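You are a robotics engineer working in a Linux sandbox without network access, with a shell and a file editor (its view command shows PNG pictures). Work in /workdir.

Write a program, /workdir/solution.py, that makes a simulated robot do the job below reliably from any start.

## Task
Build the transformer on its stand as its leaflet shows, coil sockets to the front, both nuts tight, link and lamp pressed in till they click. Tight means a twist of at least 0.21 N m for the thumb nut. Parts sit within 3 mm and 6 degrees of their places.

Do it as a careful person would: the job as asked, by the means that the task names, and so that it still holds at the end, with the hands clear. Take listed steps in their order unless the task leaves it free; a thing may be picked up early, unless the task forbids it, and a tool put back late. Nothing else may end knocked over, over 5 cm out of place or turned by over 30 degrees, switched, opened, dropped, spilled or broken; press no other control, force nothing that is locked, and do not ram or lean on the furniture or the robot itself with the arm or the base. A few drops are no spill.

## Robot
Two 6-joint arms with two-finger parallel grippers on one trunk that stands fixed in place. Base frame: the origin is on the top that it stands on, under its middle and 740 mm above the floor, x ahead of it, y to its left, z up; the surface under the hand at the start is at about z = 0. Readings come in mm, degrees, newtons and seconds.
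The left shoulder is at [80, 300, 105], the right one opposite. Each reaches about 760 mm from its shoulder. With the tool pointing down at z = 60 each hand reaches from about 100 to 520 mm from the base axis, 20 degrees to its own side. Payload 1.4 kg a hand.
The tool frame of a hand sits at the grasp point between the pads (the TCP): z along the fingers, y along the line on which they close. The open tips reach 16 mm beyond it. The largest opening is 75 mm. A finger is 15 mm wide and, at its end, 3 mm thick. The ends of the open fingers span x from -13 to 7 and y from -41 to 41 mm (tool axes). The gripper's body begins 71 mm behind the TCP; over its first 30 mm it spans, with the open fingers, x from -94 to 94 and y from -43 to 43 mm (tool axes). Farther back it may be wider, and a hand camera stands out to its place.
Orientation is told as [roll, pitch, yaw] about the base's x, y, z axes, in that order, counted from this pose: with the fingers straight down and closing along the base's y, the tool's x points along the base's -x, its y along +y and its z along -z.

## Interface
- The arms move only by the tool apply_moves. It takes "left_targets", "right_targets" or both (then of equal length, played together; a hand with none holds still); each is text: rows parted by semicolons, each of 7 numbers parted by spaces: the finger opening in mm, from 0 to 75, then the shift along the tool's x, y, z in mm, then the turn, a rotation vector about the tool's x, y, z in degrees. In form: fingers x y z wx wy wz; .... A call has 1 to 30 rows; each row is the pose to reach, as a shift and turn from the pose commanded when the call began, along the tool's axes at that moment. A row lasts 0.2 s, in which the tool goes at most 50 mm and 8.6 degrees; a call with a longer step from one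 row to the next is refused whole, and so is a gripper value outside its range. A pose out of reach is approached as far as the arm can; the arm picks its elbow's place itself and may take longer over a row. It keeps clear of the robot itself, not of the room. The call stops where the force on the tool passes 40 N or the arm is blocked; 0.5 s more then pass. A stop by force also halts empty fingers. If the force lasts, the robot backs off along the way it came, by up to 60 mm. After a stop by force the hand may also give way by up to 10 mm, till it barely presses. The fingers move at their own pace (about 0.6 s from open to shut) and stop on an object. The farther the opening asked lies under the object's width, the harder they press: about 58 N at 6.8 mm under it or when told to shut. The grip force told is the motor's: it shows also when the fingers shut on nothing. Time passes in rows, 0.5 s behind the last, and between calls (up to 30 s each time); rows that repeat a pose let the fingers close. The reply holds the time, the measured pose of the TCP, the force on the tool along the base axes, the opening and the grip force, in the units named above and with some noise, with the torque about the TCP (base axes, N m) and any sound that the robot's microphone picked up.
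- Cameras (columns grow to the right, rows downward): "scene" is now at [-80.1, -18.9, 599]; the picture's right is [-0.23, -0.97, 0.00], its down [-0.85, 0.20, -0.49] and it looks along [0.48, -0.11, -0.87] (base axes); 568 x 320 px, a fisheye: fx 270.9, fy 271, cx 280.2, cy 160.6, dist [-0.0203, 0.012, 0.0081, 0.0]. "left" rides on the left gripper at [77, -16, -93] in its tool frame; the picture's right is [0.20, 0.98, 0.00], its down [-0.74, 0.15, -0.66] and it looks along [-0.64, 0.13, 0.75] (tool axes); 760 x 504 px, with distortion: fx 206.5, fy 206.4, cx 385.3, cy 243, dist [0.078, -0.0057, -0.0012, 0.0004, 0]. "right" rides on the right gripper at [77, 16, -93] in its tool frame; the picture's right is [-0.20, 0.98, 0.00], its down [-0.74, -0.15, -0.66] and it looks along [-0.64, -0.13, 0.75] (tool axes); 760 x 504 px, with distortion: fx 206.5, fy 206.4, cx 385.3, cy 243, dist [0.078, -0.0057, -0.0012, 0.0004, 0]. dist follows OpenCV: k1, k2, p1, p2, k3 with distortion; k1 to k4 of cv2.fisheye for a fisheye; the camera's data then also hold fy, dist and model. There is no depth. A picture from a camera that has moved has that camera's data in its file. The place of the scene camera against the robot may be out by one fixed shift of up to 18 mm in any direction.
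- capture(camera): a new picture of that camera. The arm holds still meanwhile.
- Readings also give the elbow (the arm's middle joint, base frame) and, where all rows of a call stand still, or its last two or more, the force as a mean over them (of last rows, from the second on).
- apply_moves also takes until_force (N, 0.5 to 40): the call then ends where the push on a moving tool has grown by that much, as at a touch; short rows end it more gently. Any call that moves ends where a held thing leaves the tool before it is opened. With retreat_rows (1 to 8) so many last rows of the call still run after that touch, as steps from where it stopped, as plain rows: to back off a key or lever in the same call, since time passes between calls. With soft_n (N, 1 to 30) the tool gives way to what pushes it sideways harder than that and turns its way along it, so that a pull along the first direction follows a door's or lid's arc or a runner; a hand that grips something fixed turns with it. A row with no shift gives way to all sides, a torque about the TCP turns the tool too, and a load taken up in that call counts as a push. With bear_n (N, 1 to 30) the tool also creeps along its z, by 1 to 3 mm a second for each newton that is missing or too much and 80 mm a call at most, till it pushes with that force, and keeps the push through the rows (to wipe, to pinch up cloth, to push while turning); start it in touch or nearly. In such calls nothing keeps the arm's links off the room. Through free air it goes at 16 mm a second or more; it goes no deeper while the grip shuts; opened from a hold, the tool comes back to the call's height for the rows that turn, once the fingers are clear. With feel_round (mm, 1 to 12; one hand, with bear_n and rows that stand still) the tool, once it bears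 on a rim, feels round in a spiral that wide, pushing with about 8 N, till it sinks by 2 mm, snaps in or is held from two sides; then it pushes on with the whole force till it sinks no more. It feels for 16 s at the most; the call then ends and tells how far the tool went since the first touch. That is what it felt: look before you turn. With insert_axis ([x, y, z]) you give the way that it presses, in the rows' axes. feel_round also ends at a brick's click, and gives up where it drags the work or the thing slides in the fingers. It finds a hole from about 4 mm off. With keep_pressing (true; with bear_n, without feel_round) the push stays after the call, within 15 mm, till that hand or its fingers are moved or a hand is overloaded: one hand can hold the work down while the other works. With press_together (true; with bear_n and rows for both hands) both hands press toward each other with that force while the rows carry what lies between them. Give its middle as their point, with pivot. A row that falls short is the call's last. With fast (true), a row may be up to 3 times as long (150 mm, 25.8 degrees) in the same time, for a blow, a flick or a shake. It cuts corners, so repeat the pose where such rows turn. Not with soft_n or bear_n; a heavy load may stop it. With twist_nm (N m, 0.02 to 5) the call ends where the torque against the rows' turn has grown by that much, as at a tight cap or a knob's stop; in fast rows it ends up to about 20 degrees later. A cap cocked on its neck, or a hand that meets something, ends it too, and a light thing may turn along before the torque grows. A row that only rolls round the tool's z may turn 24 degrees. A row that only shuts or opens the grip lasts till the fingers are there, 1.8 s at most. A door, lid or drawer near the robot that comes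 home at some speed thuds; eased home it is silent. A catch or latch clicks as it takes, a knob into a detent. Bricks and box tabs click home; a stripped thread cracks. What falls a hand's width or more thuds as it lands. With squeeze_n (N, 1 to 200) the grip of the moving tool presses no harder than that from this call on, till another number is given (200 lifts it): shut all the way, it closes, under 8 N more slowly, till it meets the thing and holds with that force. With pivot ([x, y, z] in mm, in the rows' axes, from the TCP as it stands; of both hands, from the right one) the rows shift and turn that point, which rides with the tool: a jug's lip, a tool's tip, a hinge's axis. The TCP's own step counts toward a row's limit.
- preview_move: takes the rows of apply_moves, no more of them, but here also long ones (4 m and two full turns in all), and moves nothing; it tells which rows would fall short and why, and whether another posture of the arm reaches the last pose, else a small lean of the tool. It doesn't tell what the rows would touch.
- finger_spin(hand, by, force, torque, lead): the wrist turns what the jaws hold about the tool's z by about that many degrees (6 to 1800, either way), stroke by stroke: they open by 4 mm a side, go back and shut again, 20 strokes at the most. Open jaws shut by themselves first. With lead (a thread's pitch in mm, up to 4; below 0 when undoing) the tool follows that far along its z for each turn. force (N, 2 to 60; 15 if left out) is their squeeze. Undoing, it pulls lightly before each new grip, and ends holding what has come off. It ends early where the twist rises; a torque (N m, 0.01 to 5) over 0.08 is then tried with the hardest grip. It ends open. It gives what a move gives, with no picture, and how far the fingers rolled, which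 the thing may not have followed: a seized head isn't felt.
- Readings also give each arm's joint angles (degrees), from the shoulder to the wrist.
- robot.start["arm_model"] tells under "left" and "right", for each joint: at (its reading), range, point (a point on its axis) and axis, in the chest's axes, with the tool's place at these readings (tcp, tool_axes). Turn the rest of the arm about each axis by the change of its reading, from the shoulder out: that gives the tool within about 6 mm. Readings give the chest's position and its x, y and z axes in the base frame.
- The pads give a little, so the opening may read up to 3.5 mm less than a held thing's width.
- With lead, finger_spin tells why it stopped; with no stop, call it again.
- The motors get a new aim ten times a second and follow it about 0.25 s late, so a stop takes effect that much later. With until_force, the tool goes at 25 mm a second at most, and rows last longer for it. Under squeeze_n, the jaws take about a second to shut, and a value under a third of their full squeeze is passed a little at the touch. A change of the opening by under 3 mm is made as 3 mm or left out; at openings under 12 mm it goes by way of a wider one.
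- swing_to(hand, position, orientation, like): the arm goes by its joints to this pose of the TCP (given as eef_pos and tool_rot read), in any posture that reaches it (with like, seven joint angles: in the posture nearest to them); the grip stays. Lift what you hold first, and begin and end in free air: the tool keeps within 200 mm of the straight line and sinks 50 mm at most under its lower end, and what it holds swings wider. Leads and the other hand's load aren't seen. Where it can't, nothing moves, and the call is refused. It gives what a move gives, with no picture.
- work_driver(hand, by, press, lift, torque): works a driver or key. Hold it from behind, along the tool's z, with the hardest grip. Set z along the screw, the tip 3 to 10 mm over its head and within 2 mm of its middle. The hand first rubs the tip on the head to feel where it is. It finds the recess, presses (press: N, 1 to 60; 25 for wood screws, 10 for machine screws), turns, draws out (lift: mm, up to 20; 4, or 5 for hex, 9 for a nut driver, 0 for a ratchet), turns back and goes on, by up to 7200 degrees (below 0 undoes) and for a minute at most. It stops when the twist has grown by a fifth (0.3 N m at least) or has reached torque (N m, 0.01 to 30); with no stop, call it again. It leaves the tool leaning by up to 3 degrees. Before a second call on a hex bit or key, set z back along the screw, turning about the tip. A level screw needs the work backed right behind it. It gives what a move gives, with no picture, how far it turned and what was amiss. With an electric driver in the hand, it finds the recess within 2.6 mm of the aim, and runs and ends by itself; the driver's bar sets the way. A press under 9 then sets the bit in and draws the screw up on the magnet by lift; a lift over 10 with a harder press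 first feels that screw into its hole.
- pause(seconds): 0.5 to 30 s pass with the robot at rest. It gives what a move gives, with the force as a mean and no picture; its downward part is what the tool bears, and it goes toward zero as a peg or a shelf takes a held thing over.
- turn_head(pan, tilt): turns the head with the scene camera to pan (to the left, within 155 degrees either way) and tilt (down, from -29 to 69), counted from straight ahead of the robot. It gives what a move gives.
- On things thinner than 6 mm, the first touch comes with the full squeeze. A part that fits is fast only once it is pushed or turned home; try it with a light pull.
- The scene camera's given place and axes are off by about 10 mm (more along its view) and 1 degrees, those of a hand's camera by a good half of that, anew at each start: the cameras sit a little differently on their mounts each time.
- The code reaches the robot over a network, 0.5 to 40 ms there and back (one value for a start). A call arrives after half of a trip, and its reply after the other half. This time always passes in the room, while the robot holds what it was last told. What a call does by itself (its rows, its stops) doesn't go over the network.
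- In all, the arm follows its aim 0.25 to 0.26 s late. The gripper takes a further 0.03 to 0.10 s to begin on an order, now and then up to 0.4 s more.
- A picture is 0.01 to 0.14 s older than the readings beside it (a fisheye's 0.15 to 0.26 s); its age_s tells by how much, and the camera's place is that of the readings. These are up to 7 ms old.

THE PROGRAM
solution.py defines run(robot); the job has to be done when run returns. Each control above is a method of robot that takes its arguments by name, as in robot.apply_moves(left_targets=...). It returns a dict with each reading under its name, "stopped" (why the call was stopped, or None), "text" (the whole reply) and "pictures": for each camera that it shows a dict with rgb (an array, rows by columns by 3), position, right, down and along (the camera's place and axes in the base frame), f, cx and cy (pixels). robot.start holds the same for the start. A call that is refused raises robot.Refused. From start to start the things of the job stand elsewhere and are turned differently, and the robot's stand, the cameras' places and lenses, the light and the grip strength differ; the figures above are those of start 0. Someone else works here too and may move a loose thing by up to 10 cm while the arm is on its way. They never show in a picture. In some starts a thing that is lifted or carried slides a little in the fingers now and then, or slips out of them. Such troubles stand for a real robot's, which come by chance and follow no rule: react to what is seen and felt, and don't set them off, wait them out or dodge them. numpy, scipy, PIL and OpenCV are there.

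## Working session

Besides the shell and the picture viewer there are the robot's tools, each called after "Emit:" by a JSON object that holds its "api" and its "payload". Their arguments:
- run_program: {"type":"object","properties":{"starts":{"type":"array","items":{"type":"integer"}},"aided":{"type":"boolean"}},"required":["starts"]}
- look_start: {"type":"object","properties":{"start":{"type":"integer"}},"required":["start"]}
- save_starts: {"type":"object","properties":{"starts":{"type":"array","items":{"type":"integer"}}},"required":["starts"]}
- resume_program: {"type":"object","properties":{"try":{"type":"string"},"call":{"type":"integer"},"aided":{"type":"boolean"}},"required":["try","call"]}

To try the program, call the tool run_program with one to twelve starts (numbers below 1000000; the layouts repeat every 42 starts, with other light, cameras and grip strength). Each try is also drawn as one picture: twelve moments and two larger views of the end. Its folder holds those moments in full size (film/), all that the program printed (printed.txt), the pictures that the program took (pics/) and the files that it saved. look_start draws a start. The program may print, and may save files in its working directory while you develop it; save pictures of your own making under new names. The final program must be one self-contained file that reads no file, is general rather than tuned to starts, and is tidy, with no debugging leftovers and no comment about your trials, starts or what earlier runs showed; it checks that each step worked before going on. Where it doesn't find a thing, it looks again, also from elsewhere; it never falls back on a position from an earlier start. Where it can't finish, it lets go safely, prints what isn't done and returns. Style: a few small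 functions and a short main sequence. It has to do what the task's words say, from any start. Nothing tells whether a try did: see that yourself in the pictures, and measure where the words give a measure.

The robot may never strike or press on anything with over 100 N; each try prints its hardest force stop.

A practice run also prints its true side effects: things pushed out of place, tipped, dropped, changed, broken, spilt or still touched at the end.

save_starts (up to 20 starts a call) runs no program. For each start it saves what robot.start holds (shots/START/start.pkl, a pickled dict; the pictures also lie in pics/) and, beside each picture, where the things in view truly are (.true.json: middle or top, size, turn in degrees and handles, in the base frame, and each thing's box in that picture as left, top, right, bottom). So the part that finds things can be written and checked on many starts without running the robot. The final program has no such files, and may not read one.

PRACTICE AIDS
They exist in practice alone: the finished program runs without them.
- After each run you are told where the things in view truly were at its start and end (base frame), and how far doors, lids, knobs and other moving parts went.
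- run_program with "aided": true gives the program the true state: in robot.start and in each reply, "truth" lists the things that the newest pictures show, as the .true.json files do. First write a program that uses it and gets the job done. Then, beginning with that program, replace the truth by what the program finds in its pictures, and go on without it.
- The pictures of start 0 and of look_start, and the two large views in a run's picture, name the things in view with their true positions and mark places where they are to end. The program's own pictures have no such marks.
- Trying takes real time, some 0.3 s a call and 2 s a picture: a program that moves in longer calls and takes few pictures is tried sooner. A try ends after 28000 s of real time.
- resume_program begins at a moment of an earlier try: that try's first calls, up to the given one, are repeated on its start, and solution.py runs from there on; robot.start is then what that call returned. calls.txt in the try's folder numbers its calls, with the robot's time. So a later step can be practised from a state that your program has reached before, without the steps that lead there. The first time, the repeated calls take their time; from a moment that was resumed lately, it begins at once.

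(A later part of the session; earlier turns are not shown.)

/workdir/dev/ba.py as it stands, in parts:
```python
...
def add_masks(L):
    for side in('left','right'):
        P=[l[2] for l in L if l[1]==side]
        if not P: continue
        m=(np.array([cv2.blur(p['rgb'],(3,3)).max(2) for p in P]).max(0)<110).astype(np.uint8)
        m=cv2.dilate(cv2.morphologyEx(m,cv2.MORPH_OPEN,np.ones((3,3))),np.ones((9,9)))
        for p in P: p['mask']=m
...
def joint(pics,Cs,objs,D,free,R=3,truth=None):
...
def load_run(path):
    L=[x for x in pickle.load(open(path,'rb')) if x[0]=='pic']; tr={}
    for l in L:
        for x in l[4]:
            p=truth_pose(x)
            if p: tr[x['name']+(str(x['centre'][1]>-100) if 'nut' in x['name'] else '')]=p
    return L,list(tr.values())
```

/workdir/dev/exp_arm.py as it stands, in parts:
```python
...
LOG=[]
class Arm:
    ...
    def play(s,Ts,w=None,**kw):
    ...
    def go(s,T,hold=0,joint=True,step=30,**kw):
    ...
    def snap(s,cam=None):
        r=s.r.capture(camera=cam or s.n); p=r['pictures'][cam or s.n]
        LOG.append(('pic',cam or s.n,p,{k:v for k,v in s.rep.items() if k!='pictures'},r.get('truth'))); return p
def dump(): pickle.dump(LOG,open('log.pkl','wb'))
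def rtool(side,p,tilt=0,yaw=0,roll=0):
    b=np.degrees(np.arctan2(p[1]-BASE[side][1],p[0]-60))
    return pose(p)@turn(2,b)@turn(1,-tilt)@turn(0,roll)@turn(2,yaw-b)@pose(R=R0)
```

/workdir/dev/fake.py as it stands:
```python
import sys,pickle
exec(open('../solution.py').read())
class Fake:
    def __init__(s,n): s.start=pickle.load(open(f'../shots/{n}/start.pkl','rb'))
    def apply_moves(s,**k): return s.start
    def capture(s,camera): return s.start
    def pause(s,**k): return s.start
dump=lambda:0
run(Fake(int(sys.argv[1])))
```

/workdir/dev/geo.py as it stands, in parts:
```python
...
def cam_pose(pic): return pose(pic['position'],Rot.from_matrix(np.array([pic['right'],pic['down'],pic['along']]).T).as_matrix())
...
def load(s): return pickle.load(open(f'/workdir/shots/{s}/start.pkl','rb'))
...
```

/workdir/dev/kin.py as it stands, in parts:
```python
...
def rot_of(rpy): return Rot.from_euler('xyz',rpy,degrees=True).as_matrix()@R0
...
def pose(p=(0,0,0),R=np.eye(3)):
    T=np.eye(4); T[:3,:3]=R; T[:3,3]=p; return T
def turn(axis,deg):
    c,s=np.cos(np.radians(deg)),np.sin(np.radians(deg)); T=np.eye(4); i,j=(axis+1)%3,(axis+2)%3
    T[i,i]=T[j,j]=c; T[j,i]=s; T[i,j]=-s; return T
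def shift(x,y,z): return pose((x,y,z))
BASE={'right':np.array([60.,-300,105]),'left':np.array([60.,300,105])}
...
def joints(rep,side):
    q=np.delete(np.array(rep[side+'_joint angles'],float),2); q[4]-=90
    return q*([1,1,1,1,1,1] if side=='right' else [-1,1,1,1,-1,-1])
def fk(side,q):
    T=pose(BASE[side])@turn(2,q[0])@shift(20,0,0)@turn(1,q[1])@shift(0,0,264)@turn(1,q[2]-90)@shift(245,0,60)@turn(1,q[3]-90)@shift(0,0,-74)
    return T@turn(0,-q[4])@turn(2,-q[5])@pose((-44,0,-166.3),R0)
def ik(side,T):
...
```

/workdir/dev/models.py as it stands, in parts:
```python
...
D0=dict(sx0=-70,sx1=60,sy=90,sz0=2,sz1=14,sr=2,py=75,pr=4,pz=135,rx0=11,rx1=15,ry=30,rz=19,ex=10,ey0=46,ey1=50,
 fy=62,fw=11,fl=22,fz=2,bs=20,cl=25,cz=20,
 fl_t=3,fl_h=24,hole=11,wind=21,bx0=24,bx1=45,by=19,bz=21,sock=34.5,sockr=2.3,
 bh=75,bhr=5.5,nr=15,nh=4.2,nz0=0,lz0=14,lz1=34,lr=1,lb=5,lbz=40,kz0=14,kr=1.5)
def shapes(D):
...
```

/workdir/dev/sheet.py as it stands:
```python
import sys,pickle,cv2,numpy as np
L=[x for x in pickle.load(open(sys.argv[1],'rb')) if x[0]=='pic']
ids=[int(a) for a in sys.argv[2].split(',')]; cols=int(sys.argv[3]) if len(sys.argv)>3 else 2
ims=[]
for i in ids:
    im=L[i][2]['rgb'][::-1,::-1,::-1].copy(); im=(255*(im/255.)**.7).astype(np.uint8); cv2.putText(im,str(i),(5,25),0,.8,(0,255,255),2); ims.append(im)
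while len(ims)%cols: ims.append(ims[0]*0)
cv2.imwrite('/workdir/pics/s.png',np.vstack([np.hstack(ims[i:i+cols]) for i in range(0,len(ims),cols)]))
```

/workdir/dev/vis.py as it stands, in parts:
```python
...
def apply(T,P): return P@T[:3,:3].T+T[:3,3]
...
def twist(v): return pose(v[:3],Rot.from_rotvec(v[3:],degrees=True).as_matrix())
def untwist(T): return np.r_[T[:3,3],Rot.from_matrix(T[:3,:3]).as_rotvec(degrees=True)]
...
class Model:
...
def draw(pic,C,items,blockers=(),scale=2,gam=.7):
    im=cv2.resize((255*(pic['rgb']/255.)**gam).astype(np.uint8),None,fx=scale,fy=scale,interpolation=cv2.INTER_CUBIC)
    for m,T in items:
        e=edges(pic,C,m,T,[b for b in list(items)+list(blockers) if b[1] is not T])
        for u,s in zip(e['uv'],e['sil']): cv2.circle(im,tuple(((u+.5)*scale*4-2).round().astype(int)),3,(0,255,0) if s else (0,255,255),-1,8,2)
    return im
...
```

View /workdir/pics/s.png

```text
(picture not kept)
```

```bash
cd /workdir/dev; cat > t6.py <<'EOF'
from ba import *
L,objs=load_run('../runs/006_start24/log.pkl'); add_masks(L)
D={**D0,'py':78,'ry':30,'sx0':-65,'sx1':65,'sy':95,'fy':68,'fl':20,'fw':10,'sz0':0,'bz':22}
pics=[l[2] for l in L]; Cs=pickle.load(open('cs.pkl','rb'))
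truth=[T for k,T in objs]+[None]; objs=objs+[('stand',shift(336,-70,0))]
free=[k for k in D if k not in('sr','lr','kr','sz0','nz0','sx1','fl_h')]
for R in (6,5,4,3,3,2,2,2):
    Cs,objs,D=joint(pics,Cs,objs,D,free+['sx1'],R,truth)
print(D)
for (k,T),t in zip(objs,truth): print(k,T[:3,3],untwist(inv(t)@T) if t is not None else untwist(T))
pickle.dump((Cs,objs,D),open('ba24.pkl','wb'))
M={k:Model(*v) for k,v in shapes(D).items()}
items=[(M[k],T) for k,T in objs]
ims=[draw(L[i][2],Cs[i],items)[:560][::-1,::-1,::-1] for i in (2,5,19)]
cv2.imwrite('../pics/s.png',np.vstack(ims))
EOF
time python3 t6.py
```

```text
inl 0.7286462854077228 0.30211198714989296
inl 0.7903318018789233 0.25004708546918686
inl 0.7801926122566304 0.25924697585433404
inl 0.7954714146877045 0.26960435143522077
inl 0.8143411890632103 0.2314358885638534
inl 0.822386982001863 0.2619911238937346
inl 0.8304390335429542 0.22571044701643428
inl 0.8238913717674673 0.2628539328349072
{'sx0': -61.74, 'sx1': 62.04, 'sy': 95.01, 'sz0': 0, 'sz1': 15.4, 'sr': 2, 'py': 76.13, 'pr': 3.95, 'pz': 133.53, 'rx0': 13.64, 'rx1': 14.36, 'ry': 30.25, 'rz': 18.16, 'ex': 9.52, 'ey0': 47.73, 'ey1': 51.32, 'fy': 70.15, 'fw': 12.24, 'fl': 22.44, 'fz': 1.66, 'bs': 20.0, 'cl': 25.28, 'cz': 19.81, 'fl_t': 0.72, 'fl_h': 24, 'hole': 10.48, 'wind': 20.31, 'bx0': 24.09, 'bx1': 44.97, 'by': 18.94, 'bz': 24.02, 'sock': 35.09, 'sockr': 2.3, 'bh': 76.1, 'bhr': 4.84, 'nr': 15.1, 'nh': 4.16, 'nz0': 0, 'lz0': 13.2, 'lz1': 31.49, 'lr': 1, 'lb': 5.51, 'lbz': 37.79, 'kz0': 15.03, 'kr': 1.5}
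core [371.52 197.18  -0.  ] [ 0.01  0.55 -0.    0.   -0.    0.41]
coil [ 267.83 -208.91    0.  ] [-0.58 -0.37  0.   -0.    0.   -0.44]
coil [267.3 105.6   0. ] [-0.73 -0.35  0.    0.   -0.    0.1 ]
yoke [ 459.47 -264.24    0.  ] [ 0.46 -0.26  0.    0.   -0.   -0.47]
bar [142.35  -8.57  -0.  ] [-0.78  0.04 -0.   -0.   -0.   -0.2 ]
nut [422.58  71.93   0.5 ] [-0.38 -0.18 -0.   -0.   -0.    4.23]
nut [ 267.34 -290.92    0.5 ] [ 0.33  0.12 -0.   -0.    0.    1.25]
link [ 353.79 -255.3     6.  ] [ 0.17  0.32 -0.   -0.    0.    0.08]
lamp [ 436.67 -135.1     8.  ] [ 0.   -0.11 -0.06 -0.03  0.   -0.  ]
holder [ 349.27 -286.1    -0.  ] [-0.28  0.06 -0.   -0.    0.   -0.3 ]
stand [335.12 -69.95   0.  ] [335.12 -69.95   0.     0.    -0.     0.02]
real	0m18.253s
user	0m18.406s
sys	0m0.748s
```

View /workdir/pics/s.png

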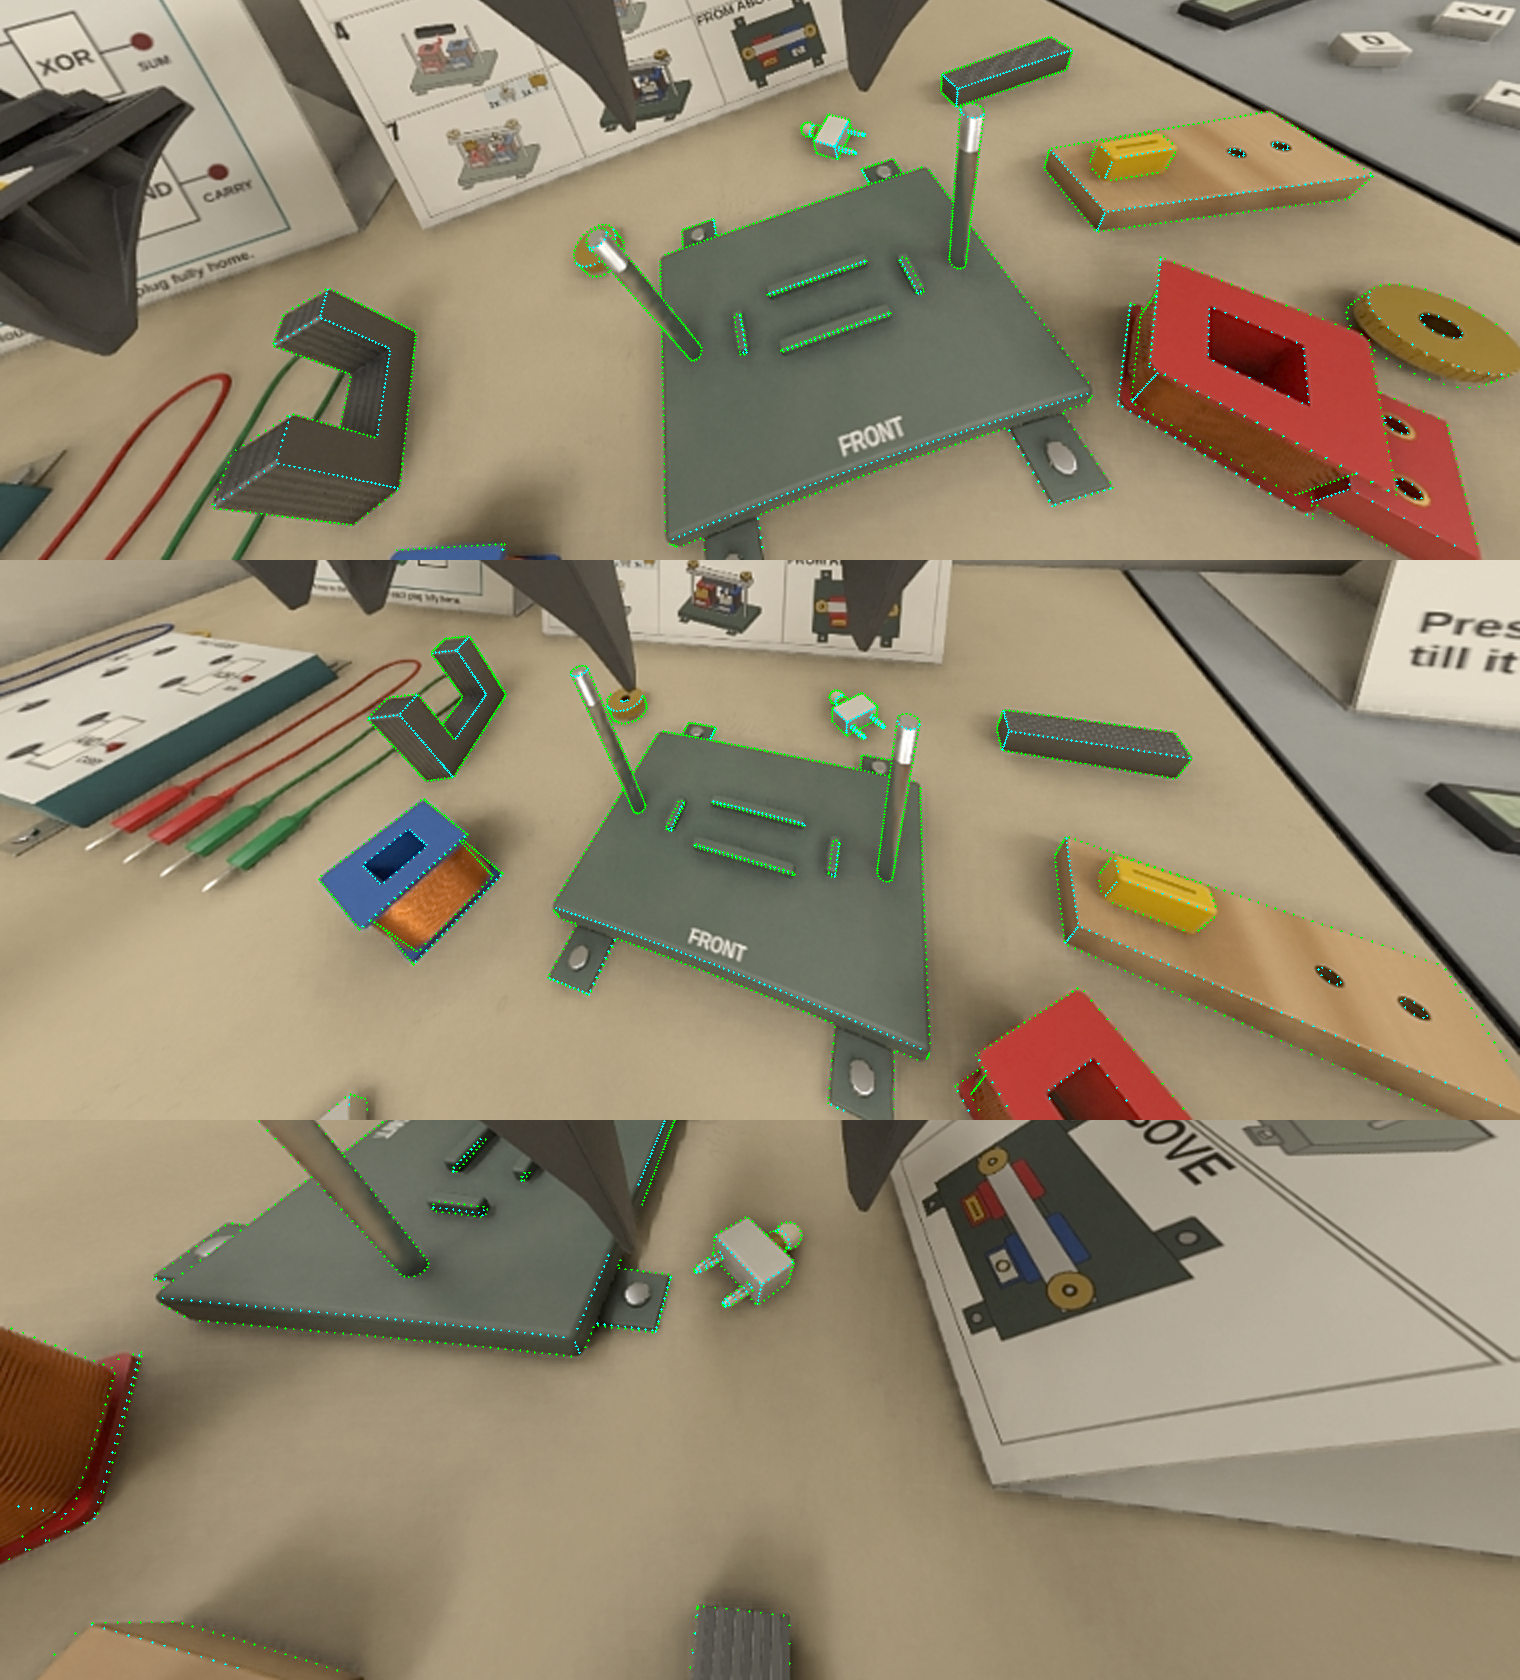

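```bash
cd /workdir/dev; cat > t7.py <<'EOF'
from ba import *
L,_=load_run('../runs/006_start24/log.pkl'); Cs,objs,D=pickle.load(open('ba24.pkl','rb'))
def frames(side,q):
    T=pose(BASE[side]); out=[]
    for pre,ax,a in((shift(0,0,0),2,q[0]),(shift(20,0,0),1,q[1]),(shift(0,0,264),1,q[2]-90),(shift(245,0,60),1,q[3]-90),(shift(0,0,-74),0,-q[4]),(np.eye(4),2,-q[5])):
        T=T@pre@turn(ax,a); out.append(T)
    return out
COM=[(1,(0,0,132),1.47),(2,(122,0,54),.98),(3,(20,0,-55),.47),(4,(0,0,-20),.4),(5,(-10,0,-90),.7)]
def grav(side,q):
    F=frames(side,q); ax=[F[0][:3,2],F[1][:3,1],F[2][:3,1],F[3][:3,1],-F[4][:3,0],-F[5][:3,2]]
    t=np.zeros(6)
    for k,c,m in COM:
        p=apply(F[k],np.array(c,float))
        for j in range(k+1): t[j]+=ax[j]@np.cross(p-F[j][:3,3],[0,0,-9.81*m])/1000
    return t
for side in('right','left'):
    I=[i for i,l in enumerate(L) if l[1]==side]
    Tr=[pose(L[i][3][side+'_eef_pos'],rot_of(L[i][3][side+'_tool_rot'])) for i in I]
    Q=[ik(side,T) for T in Tr]; Mn=inv(Tr[0])@cam_pose(L[I[0]][2]); G=[grav(side,q) for q in Q]
    print(side,'nominal mount',untwist(Mn),untwist(inv(Tr[5])@cam_pose(L[I[5]][2])))
    S=[np.sign(Q[k]-Q[k-1]) for k in range(len(Q))]
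    def res(x,use):
        r=[]
        for q,g,s,i in zip(Q,G,S,I):
            dq=x[:6]+use[0]*x[12:18]*g+use[1]*x[18:24]*s+use[2]*x[24:30]*np.tanh(g/.05)
            r.append(untwist(inv(fk(side,q+dq)@Mn@twist(x[6:12]))@Cs[i])*[1,1,1,4,4,4])
        return np.r_[np.ravel(r),x[:6]/10,x[6:9]/20,x[9:12]/2,x[12:]/10]
    for use in[(0,0,0),(1,0,0),(1,1,0),(1,0,1),(1,1,1)]:
        o=least_squares(res,np.zeros(30),args=(use,)); r=o.fun[:6*len(I)].reshape(-1,6)/[1,1,1,4,4,4]
        print(use,'rms',r.std(0)); print(o.x.reshape(5,6)[[0,1]+[2+k for k in range(3) if use[k]]])
    print(np.c_[r,G][:20])
EOF
python3 t7.py
```

```text
right nominal mount [ 77.97  15.88 -92.4  -29.47 -36.19  96.88] [ 77.99  15.69 -92.21 -29.45 -36.13  96.97]
(0, 0, 0) rms [1.98 1.76 1.04 0.18 0.21 0.17]
[[  0.2   -1.17   3.79  -4.43  -1.05   2.05]
 [ -1.14   2.76 -16.81  -0.5    0.4    0.46]]
(1, 0, 0) rms [1.83 1.39 0.83 0.21 0.16 0.15]
[[  0.16  -2.06   7.22  -4.36  -1.07   2.01]
 [ -0.88   2.08 -15.96  -0.49   0.34   0.41]
 [ -0.     0.12  -0.69   0.89  -0.    11.85]]
(1, 1, 0) rms [1.67 1.33 0.87 0.19 0.16 0.19]
[[  0.15  -2.12   7.61  -4.28  -1.06   2.02]
 [ -0.86   1.6  -15.74  -0.42   0.33   0.4 ]
 [  0.     0.14  -0.8    0.98   0.88   8.28]
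 [  0.04  -0.02   0.    -0.06  -0.    -0.15]]
(1, 0, 1) rms [1.82 1.37 0.79 0.22 0.16 0.14]
[[  0.16  -1.05   3.75  -4.37  -1.08   2.  ]
 [ -0.9    1.66 -15.65  -0.42   0.32   0.39]
 [  0.     0.13  -0.77   0.5    1.18   0.11]
 [ -0.    -1.05   3.75   0.25  -0.02   0.89]]
(1, 1, 1) rms [1.67 1.31 0.82 0.21 0.16 0.19]
[[  0.14  -1.09   3.93  -4.33  -1.07   2.01]
 [ -0.88   1.31 -15.57  -0.34   0.31   0.38]
 [  0.     0.14  -0.86   0.58   1.02   0.2 ]
 [  0.04  -0.03  -0.01  -0.06  -0.    -0.14]
 [ -0.    -1.09   3.93   0.25   0.07   0.63]]
[[-2.7   3.04 -0.16  0.13 -0.05  0.06  0.    6.29  5.53  0.55  0.   -0.  ]
 [-1.77  0.85 -0.23 -0.14 -0.12  0.27  0.    6.29  5.33  0.39  0.03 -0.01]
 [-0.35 -0.3   0.58 -0.26 -0.06  0.23  0.    7.59  5.38  0.48  0.05 -0.01]
 [ 1.82 -0.14  0.54  0.09 -0.07 -0.27  0.    7.82  5.36  0.48 -0.03  0.01]
 [ 2.15  2.26  2.43  0.39  0.13 -0.15  0.    6.43  5.39  0.41 -0.08  0.01]
 [ 2.45 -1.35 -0.41 -0.05 -0.02 -0.23  0.    7.1   5.29  0.39  0.01 -0.  ]
 [-1.46 -0.34 -0.34 -0.03  0.16  0.16  0.    6.26  5.39  0.41  0.08 -0.01]
 [ 0.64 -0.85  0.11 -0.04 -0.15 -0.07  0.    6.41  5.36  0.4   0.06 -0.01]
 [ 1.34 -1.45 -0.04  0.02 -0.29  0.11  0.    6.38  5.22  0.17  0.06 -0.  ]
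 [ 2.61 -0.79  0.86  0.08 -0.28  0.12  0.    6.31  5.18  0.04  0.05  0.  ]
 [ 0.21 -0.63 -0.28  0.17 -0.14  0.28  0.    7.69  4.76 -0.39  0.04  0.01]
 [ 1.05 -0.65 -1.58  0.15  0.03 -0.38  0.    4.09  5.18  0.04  0.04  0.  ]
 [-2.48  1.61  0.16  0.01  0.28  0.    0.    3.29  5.2   0.05  0.05  0.  ]
 [-0.01  1.32  0.25  0.21 -0.02  0.1   0.    4.5   5.15  0.01 -0.01  0.  ]
 [-2.24  1.36  0.37 -0.01  0.27  0.11  0.    5.63  5.16  0.02  0.01  0.  ]
 [ 0.33  0.21 -0.52 -0.03 -0.05  0.04  0.    5.67  5.2   0.06 -0.07 -0.  ]
 [ 0.9   0.06 -0.29 -0.09  0.14 -0.24  0.    8.04  5.23  0.08 -0.07  0.  ]
 [-2.33 -2.15 -1.59 -0.71  0.18  0.1   0.    9.96  5.19  0.04 -0.03  0.  ]
 [-0.9  -0.98  0.22 -0.03  0.07 -0.18  0.    9.08  5.5   0.35 -0.07  0.01]
 [ 0.72 -1.09 -0.14  0.1  -0.03 -0.06  0.    9.79  5.38  0.24 -0.07  0.01]]
left nominal mount [ 76.74 -16.76 -92.73 -34.33 -27.84  74.79] [ 76.6  -15.35 -93.25 -34.24 -28.03  74.68]
(0, 0, 0) rms [1.04 1.06 0.69 0.15 0.18 0.17]
[[ 1.11  0.51  0.3   0.76  0.13 -2.77]
 [ 0.85  2.8  -7.28 -0.66 -0.03 -0.19]]
(1, 0, 0) rms [1.05 0.95 0.62 0.14 0.17 0.17]
[[ 1.11  0.47  4.63  0.44  0.12 -2.77]
 [ 0.83  3.28 -7.93 -0.73 -0.05 -0.21]
 [ 0.    0.02 -0.79  0.67 -0.62  1.17]]
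(1, 1, 0) rms [0.93 0.95 0.51 0.12 0.14 0.16]
[[ 1.08  0.12  6.31  0.63  0.1  -2.77]
 [ 0.66  2.75 -7.31 -0.79 -0.07 -0.22]
 [-0.    0.07 -1.14  0.8  -0.77  1.31]
 [-0.12 -0.08 -0.06 -0.06  0.05 -0.01]]
(1, 0, 1) rms [1.04 0.94 0.62 0.14 0.18 0.17]
[[ 1.11  0.23  2.45  0.26  0.11 -2.77]
 [ 0.83  3.44 -8.19 -0.7  -0.06 -0.21]
 [-0.    0.02 -0.83  0.6   0.21  0.01]
 [ 0.    0.23  2.45  0.15 -0.03  0.13]]
(1, 1, 1) rms [0.91 0.93 0.53 0.12 0.13 0.15]
[[ 1.12 -0.06  4.18 -0.55  0.01 -2.73]
 [ 0.34  3.02 -8.21 -0.53 -0.12 -0.26]
 [ 0.    0.1  -1.5   0.18  0.34  0.03]
 [-0.12 -0.12 -0.12 -0.19  0.05  0.  ]
 [-0.   -0.06  4.18  1.31  0.14  0.18]]
[[-1.22  1.87  1.14  0.21 -0.23 -0.37  0.    6.33  5.53  0.54 -0.    0.  ]
 [-1.08 -0.09 -0.13 -0.09 -0.04 -0.08  0.    6.6   5.34  0.4  -0.04  0.01]
 [-0.23 -0.85 -0.15  0.16 -0.    0.06  0.    8.1   5.54  0.63 -0.06  0.02]
 [-0.32 -0.41 -0.8   0.02 -0.15 -0.08  0.    8.38  5.49  0.63  0.02 -0.01]
 [-0.6  -0.76  0.13 -0.14 -0.03 -0.03  0.    7.09  5.38  0.35  0.07 -0.01]
 [ 0.56  0.96 -0.67  0.01  0.2   0.19  0.    6.71  5.18  0.03  0.05  0.  ]
 [-0.41  0.71  0.48 -0.11 -0.02  0.12  0.    6.79  5.2   0.05 -0.04  0.  ]
 [ 1.66  0.16  0.02 -0.17  0.    0.09  0.    7.17  5.22  0.07 -0.06  0.  ]
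 [ 1.36 -0.12  0.2   0.    0.17  0.02  0.    7.6   5.11  0.03 -0.01  0.  ]
 [ 0.28 -1.46 -0.25  0.09  0.11  0.07  0.    6.09  5.2   0.06  0.06  0.  ]]
```

```bash
cd /workdir/dev; cat > t8.py <<'EOF'
from ba import *
from geo import load
exec(open('t7.py').read().split("for side in('right'")[0])
MN={}
for side in BASE:
    X=[]
    for s in range(42):
        d=load(s); X.append(untwist(inv(pose(d[side+'_eef_pos'],rot_of(d[side+'_tool_rot'])))@cam_pose(d['pictures'][side])))
    X=np.array(X); print(side,X.mean(0),X.std(0)); MN[side]=twist(X.mean(0)); print(MN[side].round(4).tolist())
for side in('right','left'):
    I=[i for i,l in enumerate(L) if l[1]==side]; Mn=MN[side]
    Q=[ik(side,cam_pose(L[i][2])@inv(Mn)) for i in I]; G=[grav(side,q) for q in Q]
    print(np.array([q-joints(L[i][3],side) for q,i in zip(Q,I)]).std(0))
    S=[np.sign(Q[k]-Q[k-1]) for k in range(len(Q))]; Qm=np.mean(Q,0)
    def res(x,use):
        r=[]; x=x.reshape(-1,6)
        for q,g,s,i in zip(Q,G,S,I):
            dq=x[0]+use[0]*x[2]*g+use[1]*x[3]*s+use[2]*x[4]*np.tanh(g/.03)+use[4]*x[6]*(q-Qm)/100
            B=pose(BASE[side]); B=B@twist(x[5]*use[3])@inv(B)
            r.append(untwist(inv(B@fk(side,q+dq)@Mn@twist(x[1]))@Cs[i])*[1,1,1,4,4,4])
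        return np.r_[np.ravel(r),x[0]/10,x[1,:3]/20,x[1,3:]/2,x[2:].ravel()/10]
    for use in[(0,0,0,0,0),(0,0,0,1,0),(0,0,0,0,1),(1,0,0,1,0),(0,1,0,1,0),(0,0,1,1,0),(0,0,0,1,1)]:
        o=least_squares(res,np.zeros(42),args=(use,),loss='soft_l1'); r=o.fun[:6*len(I)].reshape(-1,6)/[1,1,1,4,4,4]
        print(use,'rms',r.std(0),*o.x.reshape(-1,6)[[0,1]+[2+k for k in range(5) if use[k]]])
EOF
python3 t8.py
```

```text
right [ 77.56  16.07 -92.25 -29.5  -36.22  96.83] [0.5  0.38 0.41 0.07 0.07 0.05]
[[-0.2029, -0.7387, -0.6428, 77.5607], [0.9792, -0.1532, -0.1331, 16.0748], [-0.0001, -0.6564, 0.7544, -92.2531], [0.0, 0.0, 0.0, 1.0]]
left [ 77.34 -16.   -92.81 -34.34 -27.95  74.72] [1.25 0.77 1.21 0.07 0.07 0.05]
[[0.2027, -0.7387, -0.6428, 77.3359], [0.9792, 0.1528, 0.1331, -15.9962], [-0.0001, -0.6564, 0.7544, -92.8128], [0.0, 0.0, 0.0, 1.0]]
[0.04 0.07 0.08 0.06 0.03 0.04]
(0, 0, 0, 0, 0) rms [1.96 1.73 1.08 0.21 0.22 0.18] [ 0.27 -1.09  3.42 -4.18 -0.97  2.11] [ -1.03   1.6  -16.5   -0.48   0.38   0.46]
(0, 0, 0, 1, 0) rms [0.46 0.69 0.49 0.13 0.16 0.13] [-0.27  0.4  -0.23 -1.74 -1.48  1.4 ] [-0.84 -3.45 -7.33 -0.39  0.46  0.49] [-8.56 -1.39 -0.1  -0.28 -0.55 -0.27]
(0, 0, 0, 0, 1) rms [1.62 1.24 0.86 0.26 0.24 0.22] [ 0.21 -1.27  2.92 -3.54 -0.98  2.04] [ -0.59   0.   -14.02  -0.42   0.33   0.4 ] [ 0.91  1.78 -0.3   0.16 -2.99 -0.05]
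(1, 0, 0, 1, 0) rms [0.42 0.54 0.34 0.1  0.12 0.12] [-0.28 -0.11  0.19 -1.92 -1.52  1.38] [-0.77 -5.24 -5.42 -0.36  0.42  0.45] [-0.    0.06 -0.04  0.59  0.32  4.07] [-8.04 -1.19  2.6  -0.27 -0.61 -0.28]
(0, 1, 0, 1, 0) rms [0.3  0.53 0.38 0.12 0.12 0.08] [-0.25  0.66 -0.56 -1.6  -1.49  1.4 ] [-0.81 -4.06 -6.3  -0.37  0.47  0.49] [-0.15 -0.01  0.02  0.02 -0.02 -0.  ] [-9.54 -1.95  0.52 -0.27 -0.63 -0.25]
(0, 0, 1, 1, 0) rms [0.42 0.64 0.46 0.11 0.16 0.1 ] [-0.28  0.17 -0.17 -1.84 -1.51  1.38] [-0.87 -5.08 -5.74 -0.29  0.43  0.46] [-0.    0.17 -0.17  0.24  0.1   0.18] [-8.62 -1.44  1.68 -0.31 -0.53 -0.28]
(0, 0, 0, 1, 1) rms [0.37 0.56 0.36 0.14 0.14 0.11] [-0.28  0.58 -0.51 -1.54 -1.56  1.39] [-0.79 -4.68 -6.13 -0.36  0.43  0.46] [-8.74 -1.81  0.67 -0.29 -0.7  -0.28] [-0.66  0.69  0.09 -0.33  1.39 -0.13]
[0.09 0.05 0.07 0.04 0.05 0.07]
(0, 0, 0, 0, 0) rms [0.75 1.11 0.72 0.14 0.21 0.19] [ 1.05  0.25  0.47  0.77  0.08 -2.85] [ 0.18  2.64 -6.28 -0.57  0.04 -0.11]
(0, 0, 0, 1, 0) rms [0.19 0.55 0.46 0.11 0.15 0.14] [ 0.22  0.39 -0.58  2.19  0.42 -3.43] [ 0.56  0.48 -3.57 -0.66  0.11 -0.09] [ 4.5   2.26 -3.09 -0.09 -0.58  0.22]
(0, 0, 0, 0, 1) rms [0.48 1.26 0.63 0.11 0.13 0.24] [ 1.02  0.18  0.3   1.02  0.06 -2.84] [ 0.19  2.09 -5.14 -0.58  0.04 -0.11] [-0.74 -0.61 -0.42 -1.29 -0.56  0.02]
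(1, 0, 0, 1, 0) rms [0.2  0.45 0.41 0.09 0.11 0.12] [ 0.21  0.34 -1.63  1.93  0.48 -3.46] [ 0.65 -1.24 -2.15 -0.44  0.12 -0.08] [-0.    0.    0.19  0.49  3.49  0.52] [ 4.64  2.81 -0.62 -0.01 -0.64  0.21]
(0, 1, 0, 1, 0) rms [0.28 0.44 0.29 0.08 0.12 0.09] [ 0.23  0.6  -0.74  2.1   0.56 -3.39] [ 0.47 -0.22 -3.27 -0.58  0.15 -0.05] [-0.13 -0.06 -0.07  0.   -0.09 -0.02] [ 4.    3.01 -1.97 -0.01 -0.68  0.22]
(0, 0, 1, 1, 0) rms [0.25 0.45 0.36 0.1  0.15 0.12] [ 0.22  0.18 -0.3   1.27  0.43 -3.43] [ 0.61 -0.28 -3.68 -0.25  0.14 -0.06] [ 0.    0.18 -0.3   0.7   0.34  0.07] [ 4.49  2.6  -2.05 -0.05 -0.61  0.22]
(0, 0, 0, 1, 1) rms [0.21 0.54 0.47 0.1  0.12 0.13] [ 0.27  0.49 -0.53  2.07  0.52 -3.35] [ 0.5  -0.62 -2.26 -0.65  0.11 -0.08] [ 3.95  2.53 -0.85 -0.05 -0.69  0.27] [-0.29 -0.78 -0.94 -0.59 -2.57  0.01]
```

```bash
cd /workdir/dev; cat > e2.py <<'EOF'
def run(robot):
    a=Arm(robot,'right'); b=Arm(robot,'left')
    a.go(rtool('right',[300,-296,160],8),hold=2)
    b.go(rtool('left',[300,296,160],8),hold=2)
    for p,t,y,r in [([260,-100,170],8,0,0),([260,-100,170],12,0,25),([260,-100,170],12,0,-25),([260,-130,170],12,60,-25),([260,-130,170],12,110,20),([260,-70,180],12,-35,20),([250,-70,190],30,0,0)]:
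        a.go(rtool('right',p,t,y,r),hold=3); a.snap()
    a.go(rtool('right',[190,-70,100],0,0),hold=3)
    for w in (75,60,45,30,15,0):
        a.play([a.cmd]*5,w=w); a.snap()
    a.play([a.cmd]*5,w=75)
    for p,t,y,r in [([260,60,170],10,0,0),([260,60,170],12,0,25),([260,60,170],12,0,-25),([260,90,170],12,-60,25),([260,90,170],12,-110,-20),([260,90,170],30,-50,0)]:
        b.go(rtool('left',p,t,y,r),hold=3); b.snap()
    b.go(rtool('left',[200,130,120],0,-60),hold=3)
    for w in (75,60,45,30,15,0):
        b.play([b.cmd]*5,w=w); b.snap()
    b.go(rtool('left',[260,120,110],35,-40),hold=3)
    for y in (-50,-10,30,70,110,150):
        a.go(rtool('right',[190,-70,100],0,y),hold=3); a.snap('left'); LOG[-1]+=(dict(b.rep,pictures=0),)
    a.go(rtool('right',[190,-70,100],30,60),hold=3); a.snap('left')
    a.play([a.cmd]*5,w=0); a.snap('left')
    a.go(rtool('right',[190,-70,100],0,150),hold=3); a.snap('left')
    a.go(rtool('right',[190,-70,100],0,0),hold=3); a.snap('left')
    dump()
EOF
cat kin.py exp_arm.py e2.py > ../solution.py; python3 fake.py 24 | tail -1
```

```text
right [190. -70. 100.] dp [ 205.8 -225.6   22.2] dq [-52.39  22.35 -33.11  12.66  -0.5  -52.39] F [0.3, 0.5, -0.3] 74.9
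```

Emit:
{"api": "run_program", "payload": {"starts": [24], "aided": true}}

```text
start 24: the program ran to its end; ended at 106 s after 76 calls; force stops 0; side effects: none; picture: runs/007_start24/film.png
truly, at the start (base frame, mm): iron core middle [371.0, 197.0, 35.0], turned 20.0 degrees; red coil middle [260.0, -215.0, 23.0], turned -50.0 degrees; blue coil middle [270.0, 115.0, 23.0], turned 166.0 degrees; iron yoke middle [459.0, -264.0, 10.0], turned 92.0 degrees; clamp bar middle [143.0, -9.0, 6.0], turned 59.0 degrees; thumb nut middle [423.0, 72.0, 8.0], turned 75.0 degrees; thumb nut middle [267.0, -291.0, 8.0], turned 83.0 degrees; yellow bridging link middle [354.0, -255.0, 24.0], turned -98.0 degrees; white lamp block middle [454.0, -117.0, 8.0], turned 136.0 degrees; green patch lead middle [368.0, 267.0, 3.0]; small beech holder middle [349.0, -286.0, 10.0], turned -98.0 degrees; red patch lead middle [368.0, 345.0, 3.0]; green banana plug middle [261.0, 287.0, 6.0], turned -90.0 degrees; red banana plug middle [261.0, 325.0, 6.0], turned -90.0 degrees; green banana plug middle [261.0, 247.0, 6.0], turned -90.0 degrees; red banana plug middle [261.0, 365.0, 6.0], turned -90.0 degrees
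truly, at the end (base frame, mm): iron core middle [371.0, 197.0, 35.0], turned 20.0 degrees; red coil middle [260.0, -215.0, 23.0], turned -50.0 degrees; blue coil middle [270.0, 115.0, 23.0], turned 166.0 degrees; iron yoke middle [459.0, -264.0, 10.0], turned 92.0 degrees; clamp bar middle [143.0, -9.0, 6.0], turned 59.0 degrees; thumb nut middle [423.0, 72.0, 8.0], turned 75.0 degrees; thumb nut middle [267.0, -291.0, 8.0], turned 83.0 degrees; yellow bridging link middle [354.0, -255.0, 24.0], turned -98.0 degrees; white lamp block middle [454.0, -117.0, 8.0], turned 136.0 degrees; green banana plug middle [261.0, 247.0, 6.0], turned -90.0 degrees; green banana plug middle [261.0, 287.0, 6.0], turned -90.0 degrees; green patch lead middle [368.0, 267.0, 3.0]; red banana plug middle [261.0, 325.0, 6.0], turned -90.0 degrees; red banana plug middle [261.0, 365.0, 6.0], turned -90.0 degrees; red patch lead middle [368.0, 345.0, 3.0]; small beech holder middle [349.0, -286.0, 10.0], turned -98.0 degrees
-0.39] F [1.9, -0.3, 1.4] 74.9
!! ['left hand out of reach, approached as far as the arm can: row 8 (row 8: the arm would meet the other arm; short by 14.0 mm and 0.0 degrees)'] None
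left [260.  60. 170.] dp [ 5.5 14.  -1. ] dq [ 2.1  -0.87  1.17  0.14 -0.37  2.39] F [-0.7, 1.7, -1.1] 74.9
!! ['left hand out of reach, approached as far as the arm can: row 2 (row 2: the arm would meet the other arm; short by 3.0 mm and 7.0 degrees)'] None
left [260.  60. 170.] dp [ 5.8 12.9 -2. ] dq [14.38 -0.15  0.   -0.96 24.42 14.96] F [0.8, 0.3, -1.0] 74.9
!! ['left hand out of reach, approached as far as the arm can: row 9 (row 9: joint 4 at its end (1 is at the shoulder); short by 8.0 mm and 6.0 degrees)'] None
left [260.  60. 170.] dp [-0.6 11.3 -7.2] dq [ 5.55  9.45 -3.21 10.03 11.31 12.65] F [-2.0, 0.6, -0.8] 74.9
!! ['left hand out of reach, approached as far as the arm can: row 12 (row 12: the arm would meet the other arm; short by 7.0 mm and 7.0 degrees)'] None
left [260.  90. 170.] dp [ -5.5   8.6 -23.2] dq [13.7   1.78 -0.41  1.12 25.78  7.11] F [2.3, -2.4, 1.7] 74.9
left [260.  90. 170.] dp [ -5.    9.1 -23.2] dq [13.35  8.38  1.2   7.51 21.99  9.06] F [-0.4, -0.7, -0.8] 74.9
left [260.  90. 170.] dp [ -5.3   9.5 -21.9] dq [15.44  6.15  0.62  4.02 25.52 -0.04] F [3.0, -2.0, 1.2] 74.9
left [200. 130. 120.] dp [-26.   -4.5  -1.4] dq [11.1   3.52  1.18  4.31 24.1   7.9 ] F [-2.2, 1.9, -0.9] 74.9
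left [260. 120. 110.] dp [-32.7  -4.3 -21.3] dq [10.07  5.22  1.33  4.25 22.46 -6.05] F [1.0, -0.8, 0.5] 0.0
right [190. -70. 100.] dp [ 0.3  2.  -0.6] dq [ 0.18  0.72 -0.47 -0.05 -0.1  -0.52] F [1.1, 1.9, -0.3] 74.6
right [190. -70. 100.] dp [-0.2 -0.8  0. ] dq [-0.06 -0.15  0.12  0.14  0.    0.34] F [-0.4, -2.6, -0.7] 74.6
right [190. -70. 100.] dp [ 0.1 -1.7  0.1] dq [-0.19 -0.29  0.34  0.05  0.    0.11] F [-2.3, -1.8, -0.8] 74.6
right [190. -70. 100.] dp [-0.1 -1.8  0.1] dq [-0.17 -0.41  0.51 -0.09  0.    0.23] F [-0.9, -3.5, -2.1] 74.6
right [190. -70. 100.] dp [ 1.4  0.5 -1.1] dq [-0.34  0.49 -0.34  0.04 -0.1   0.06] F [2.3, 1.5, 0.7] 74.6
right [190. -70. 100.] dp [ 1.   0.8 -1.1] dq [-0.16  0.71 -0.51  0.09  0.    0.54] F [1.3, 2.1, 1.7] 74.6
right [190. -70. 100.] dp [-0.1  0.5  0.1] dq [-0.12  0.5  -0.49  0.49 -0.35 -0.63] F [-0.3, 2.1, 0.7] 74.6
right [190. -70. 100.] dp [-0.2 -1.7 -0.8] dq [ 0.04 -0.29  0.49 -0.21  0.2   0.64] F [-0.2, -2.2, -2.0] 0.0
right [190. -70. 100.] dp [-1.5 -1.5  0. ] dq [ 0.11 -0.25  0.29  0.06  0.   -0.39] F [-1.6, -1.5, -1.3] 0.0
```

```bash
cd /workdir; python3 dev/sheet.py runs/007_start24/log.pkl 25,27,29,30,31,33
```

```text
(no output)
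```

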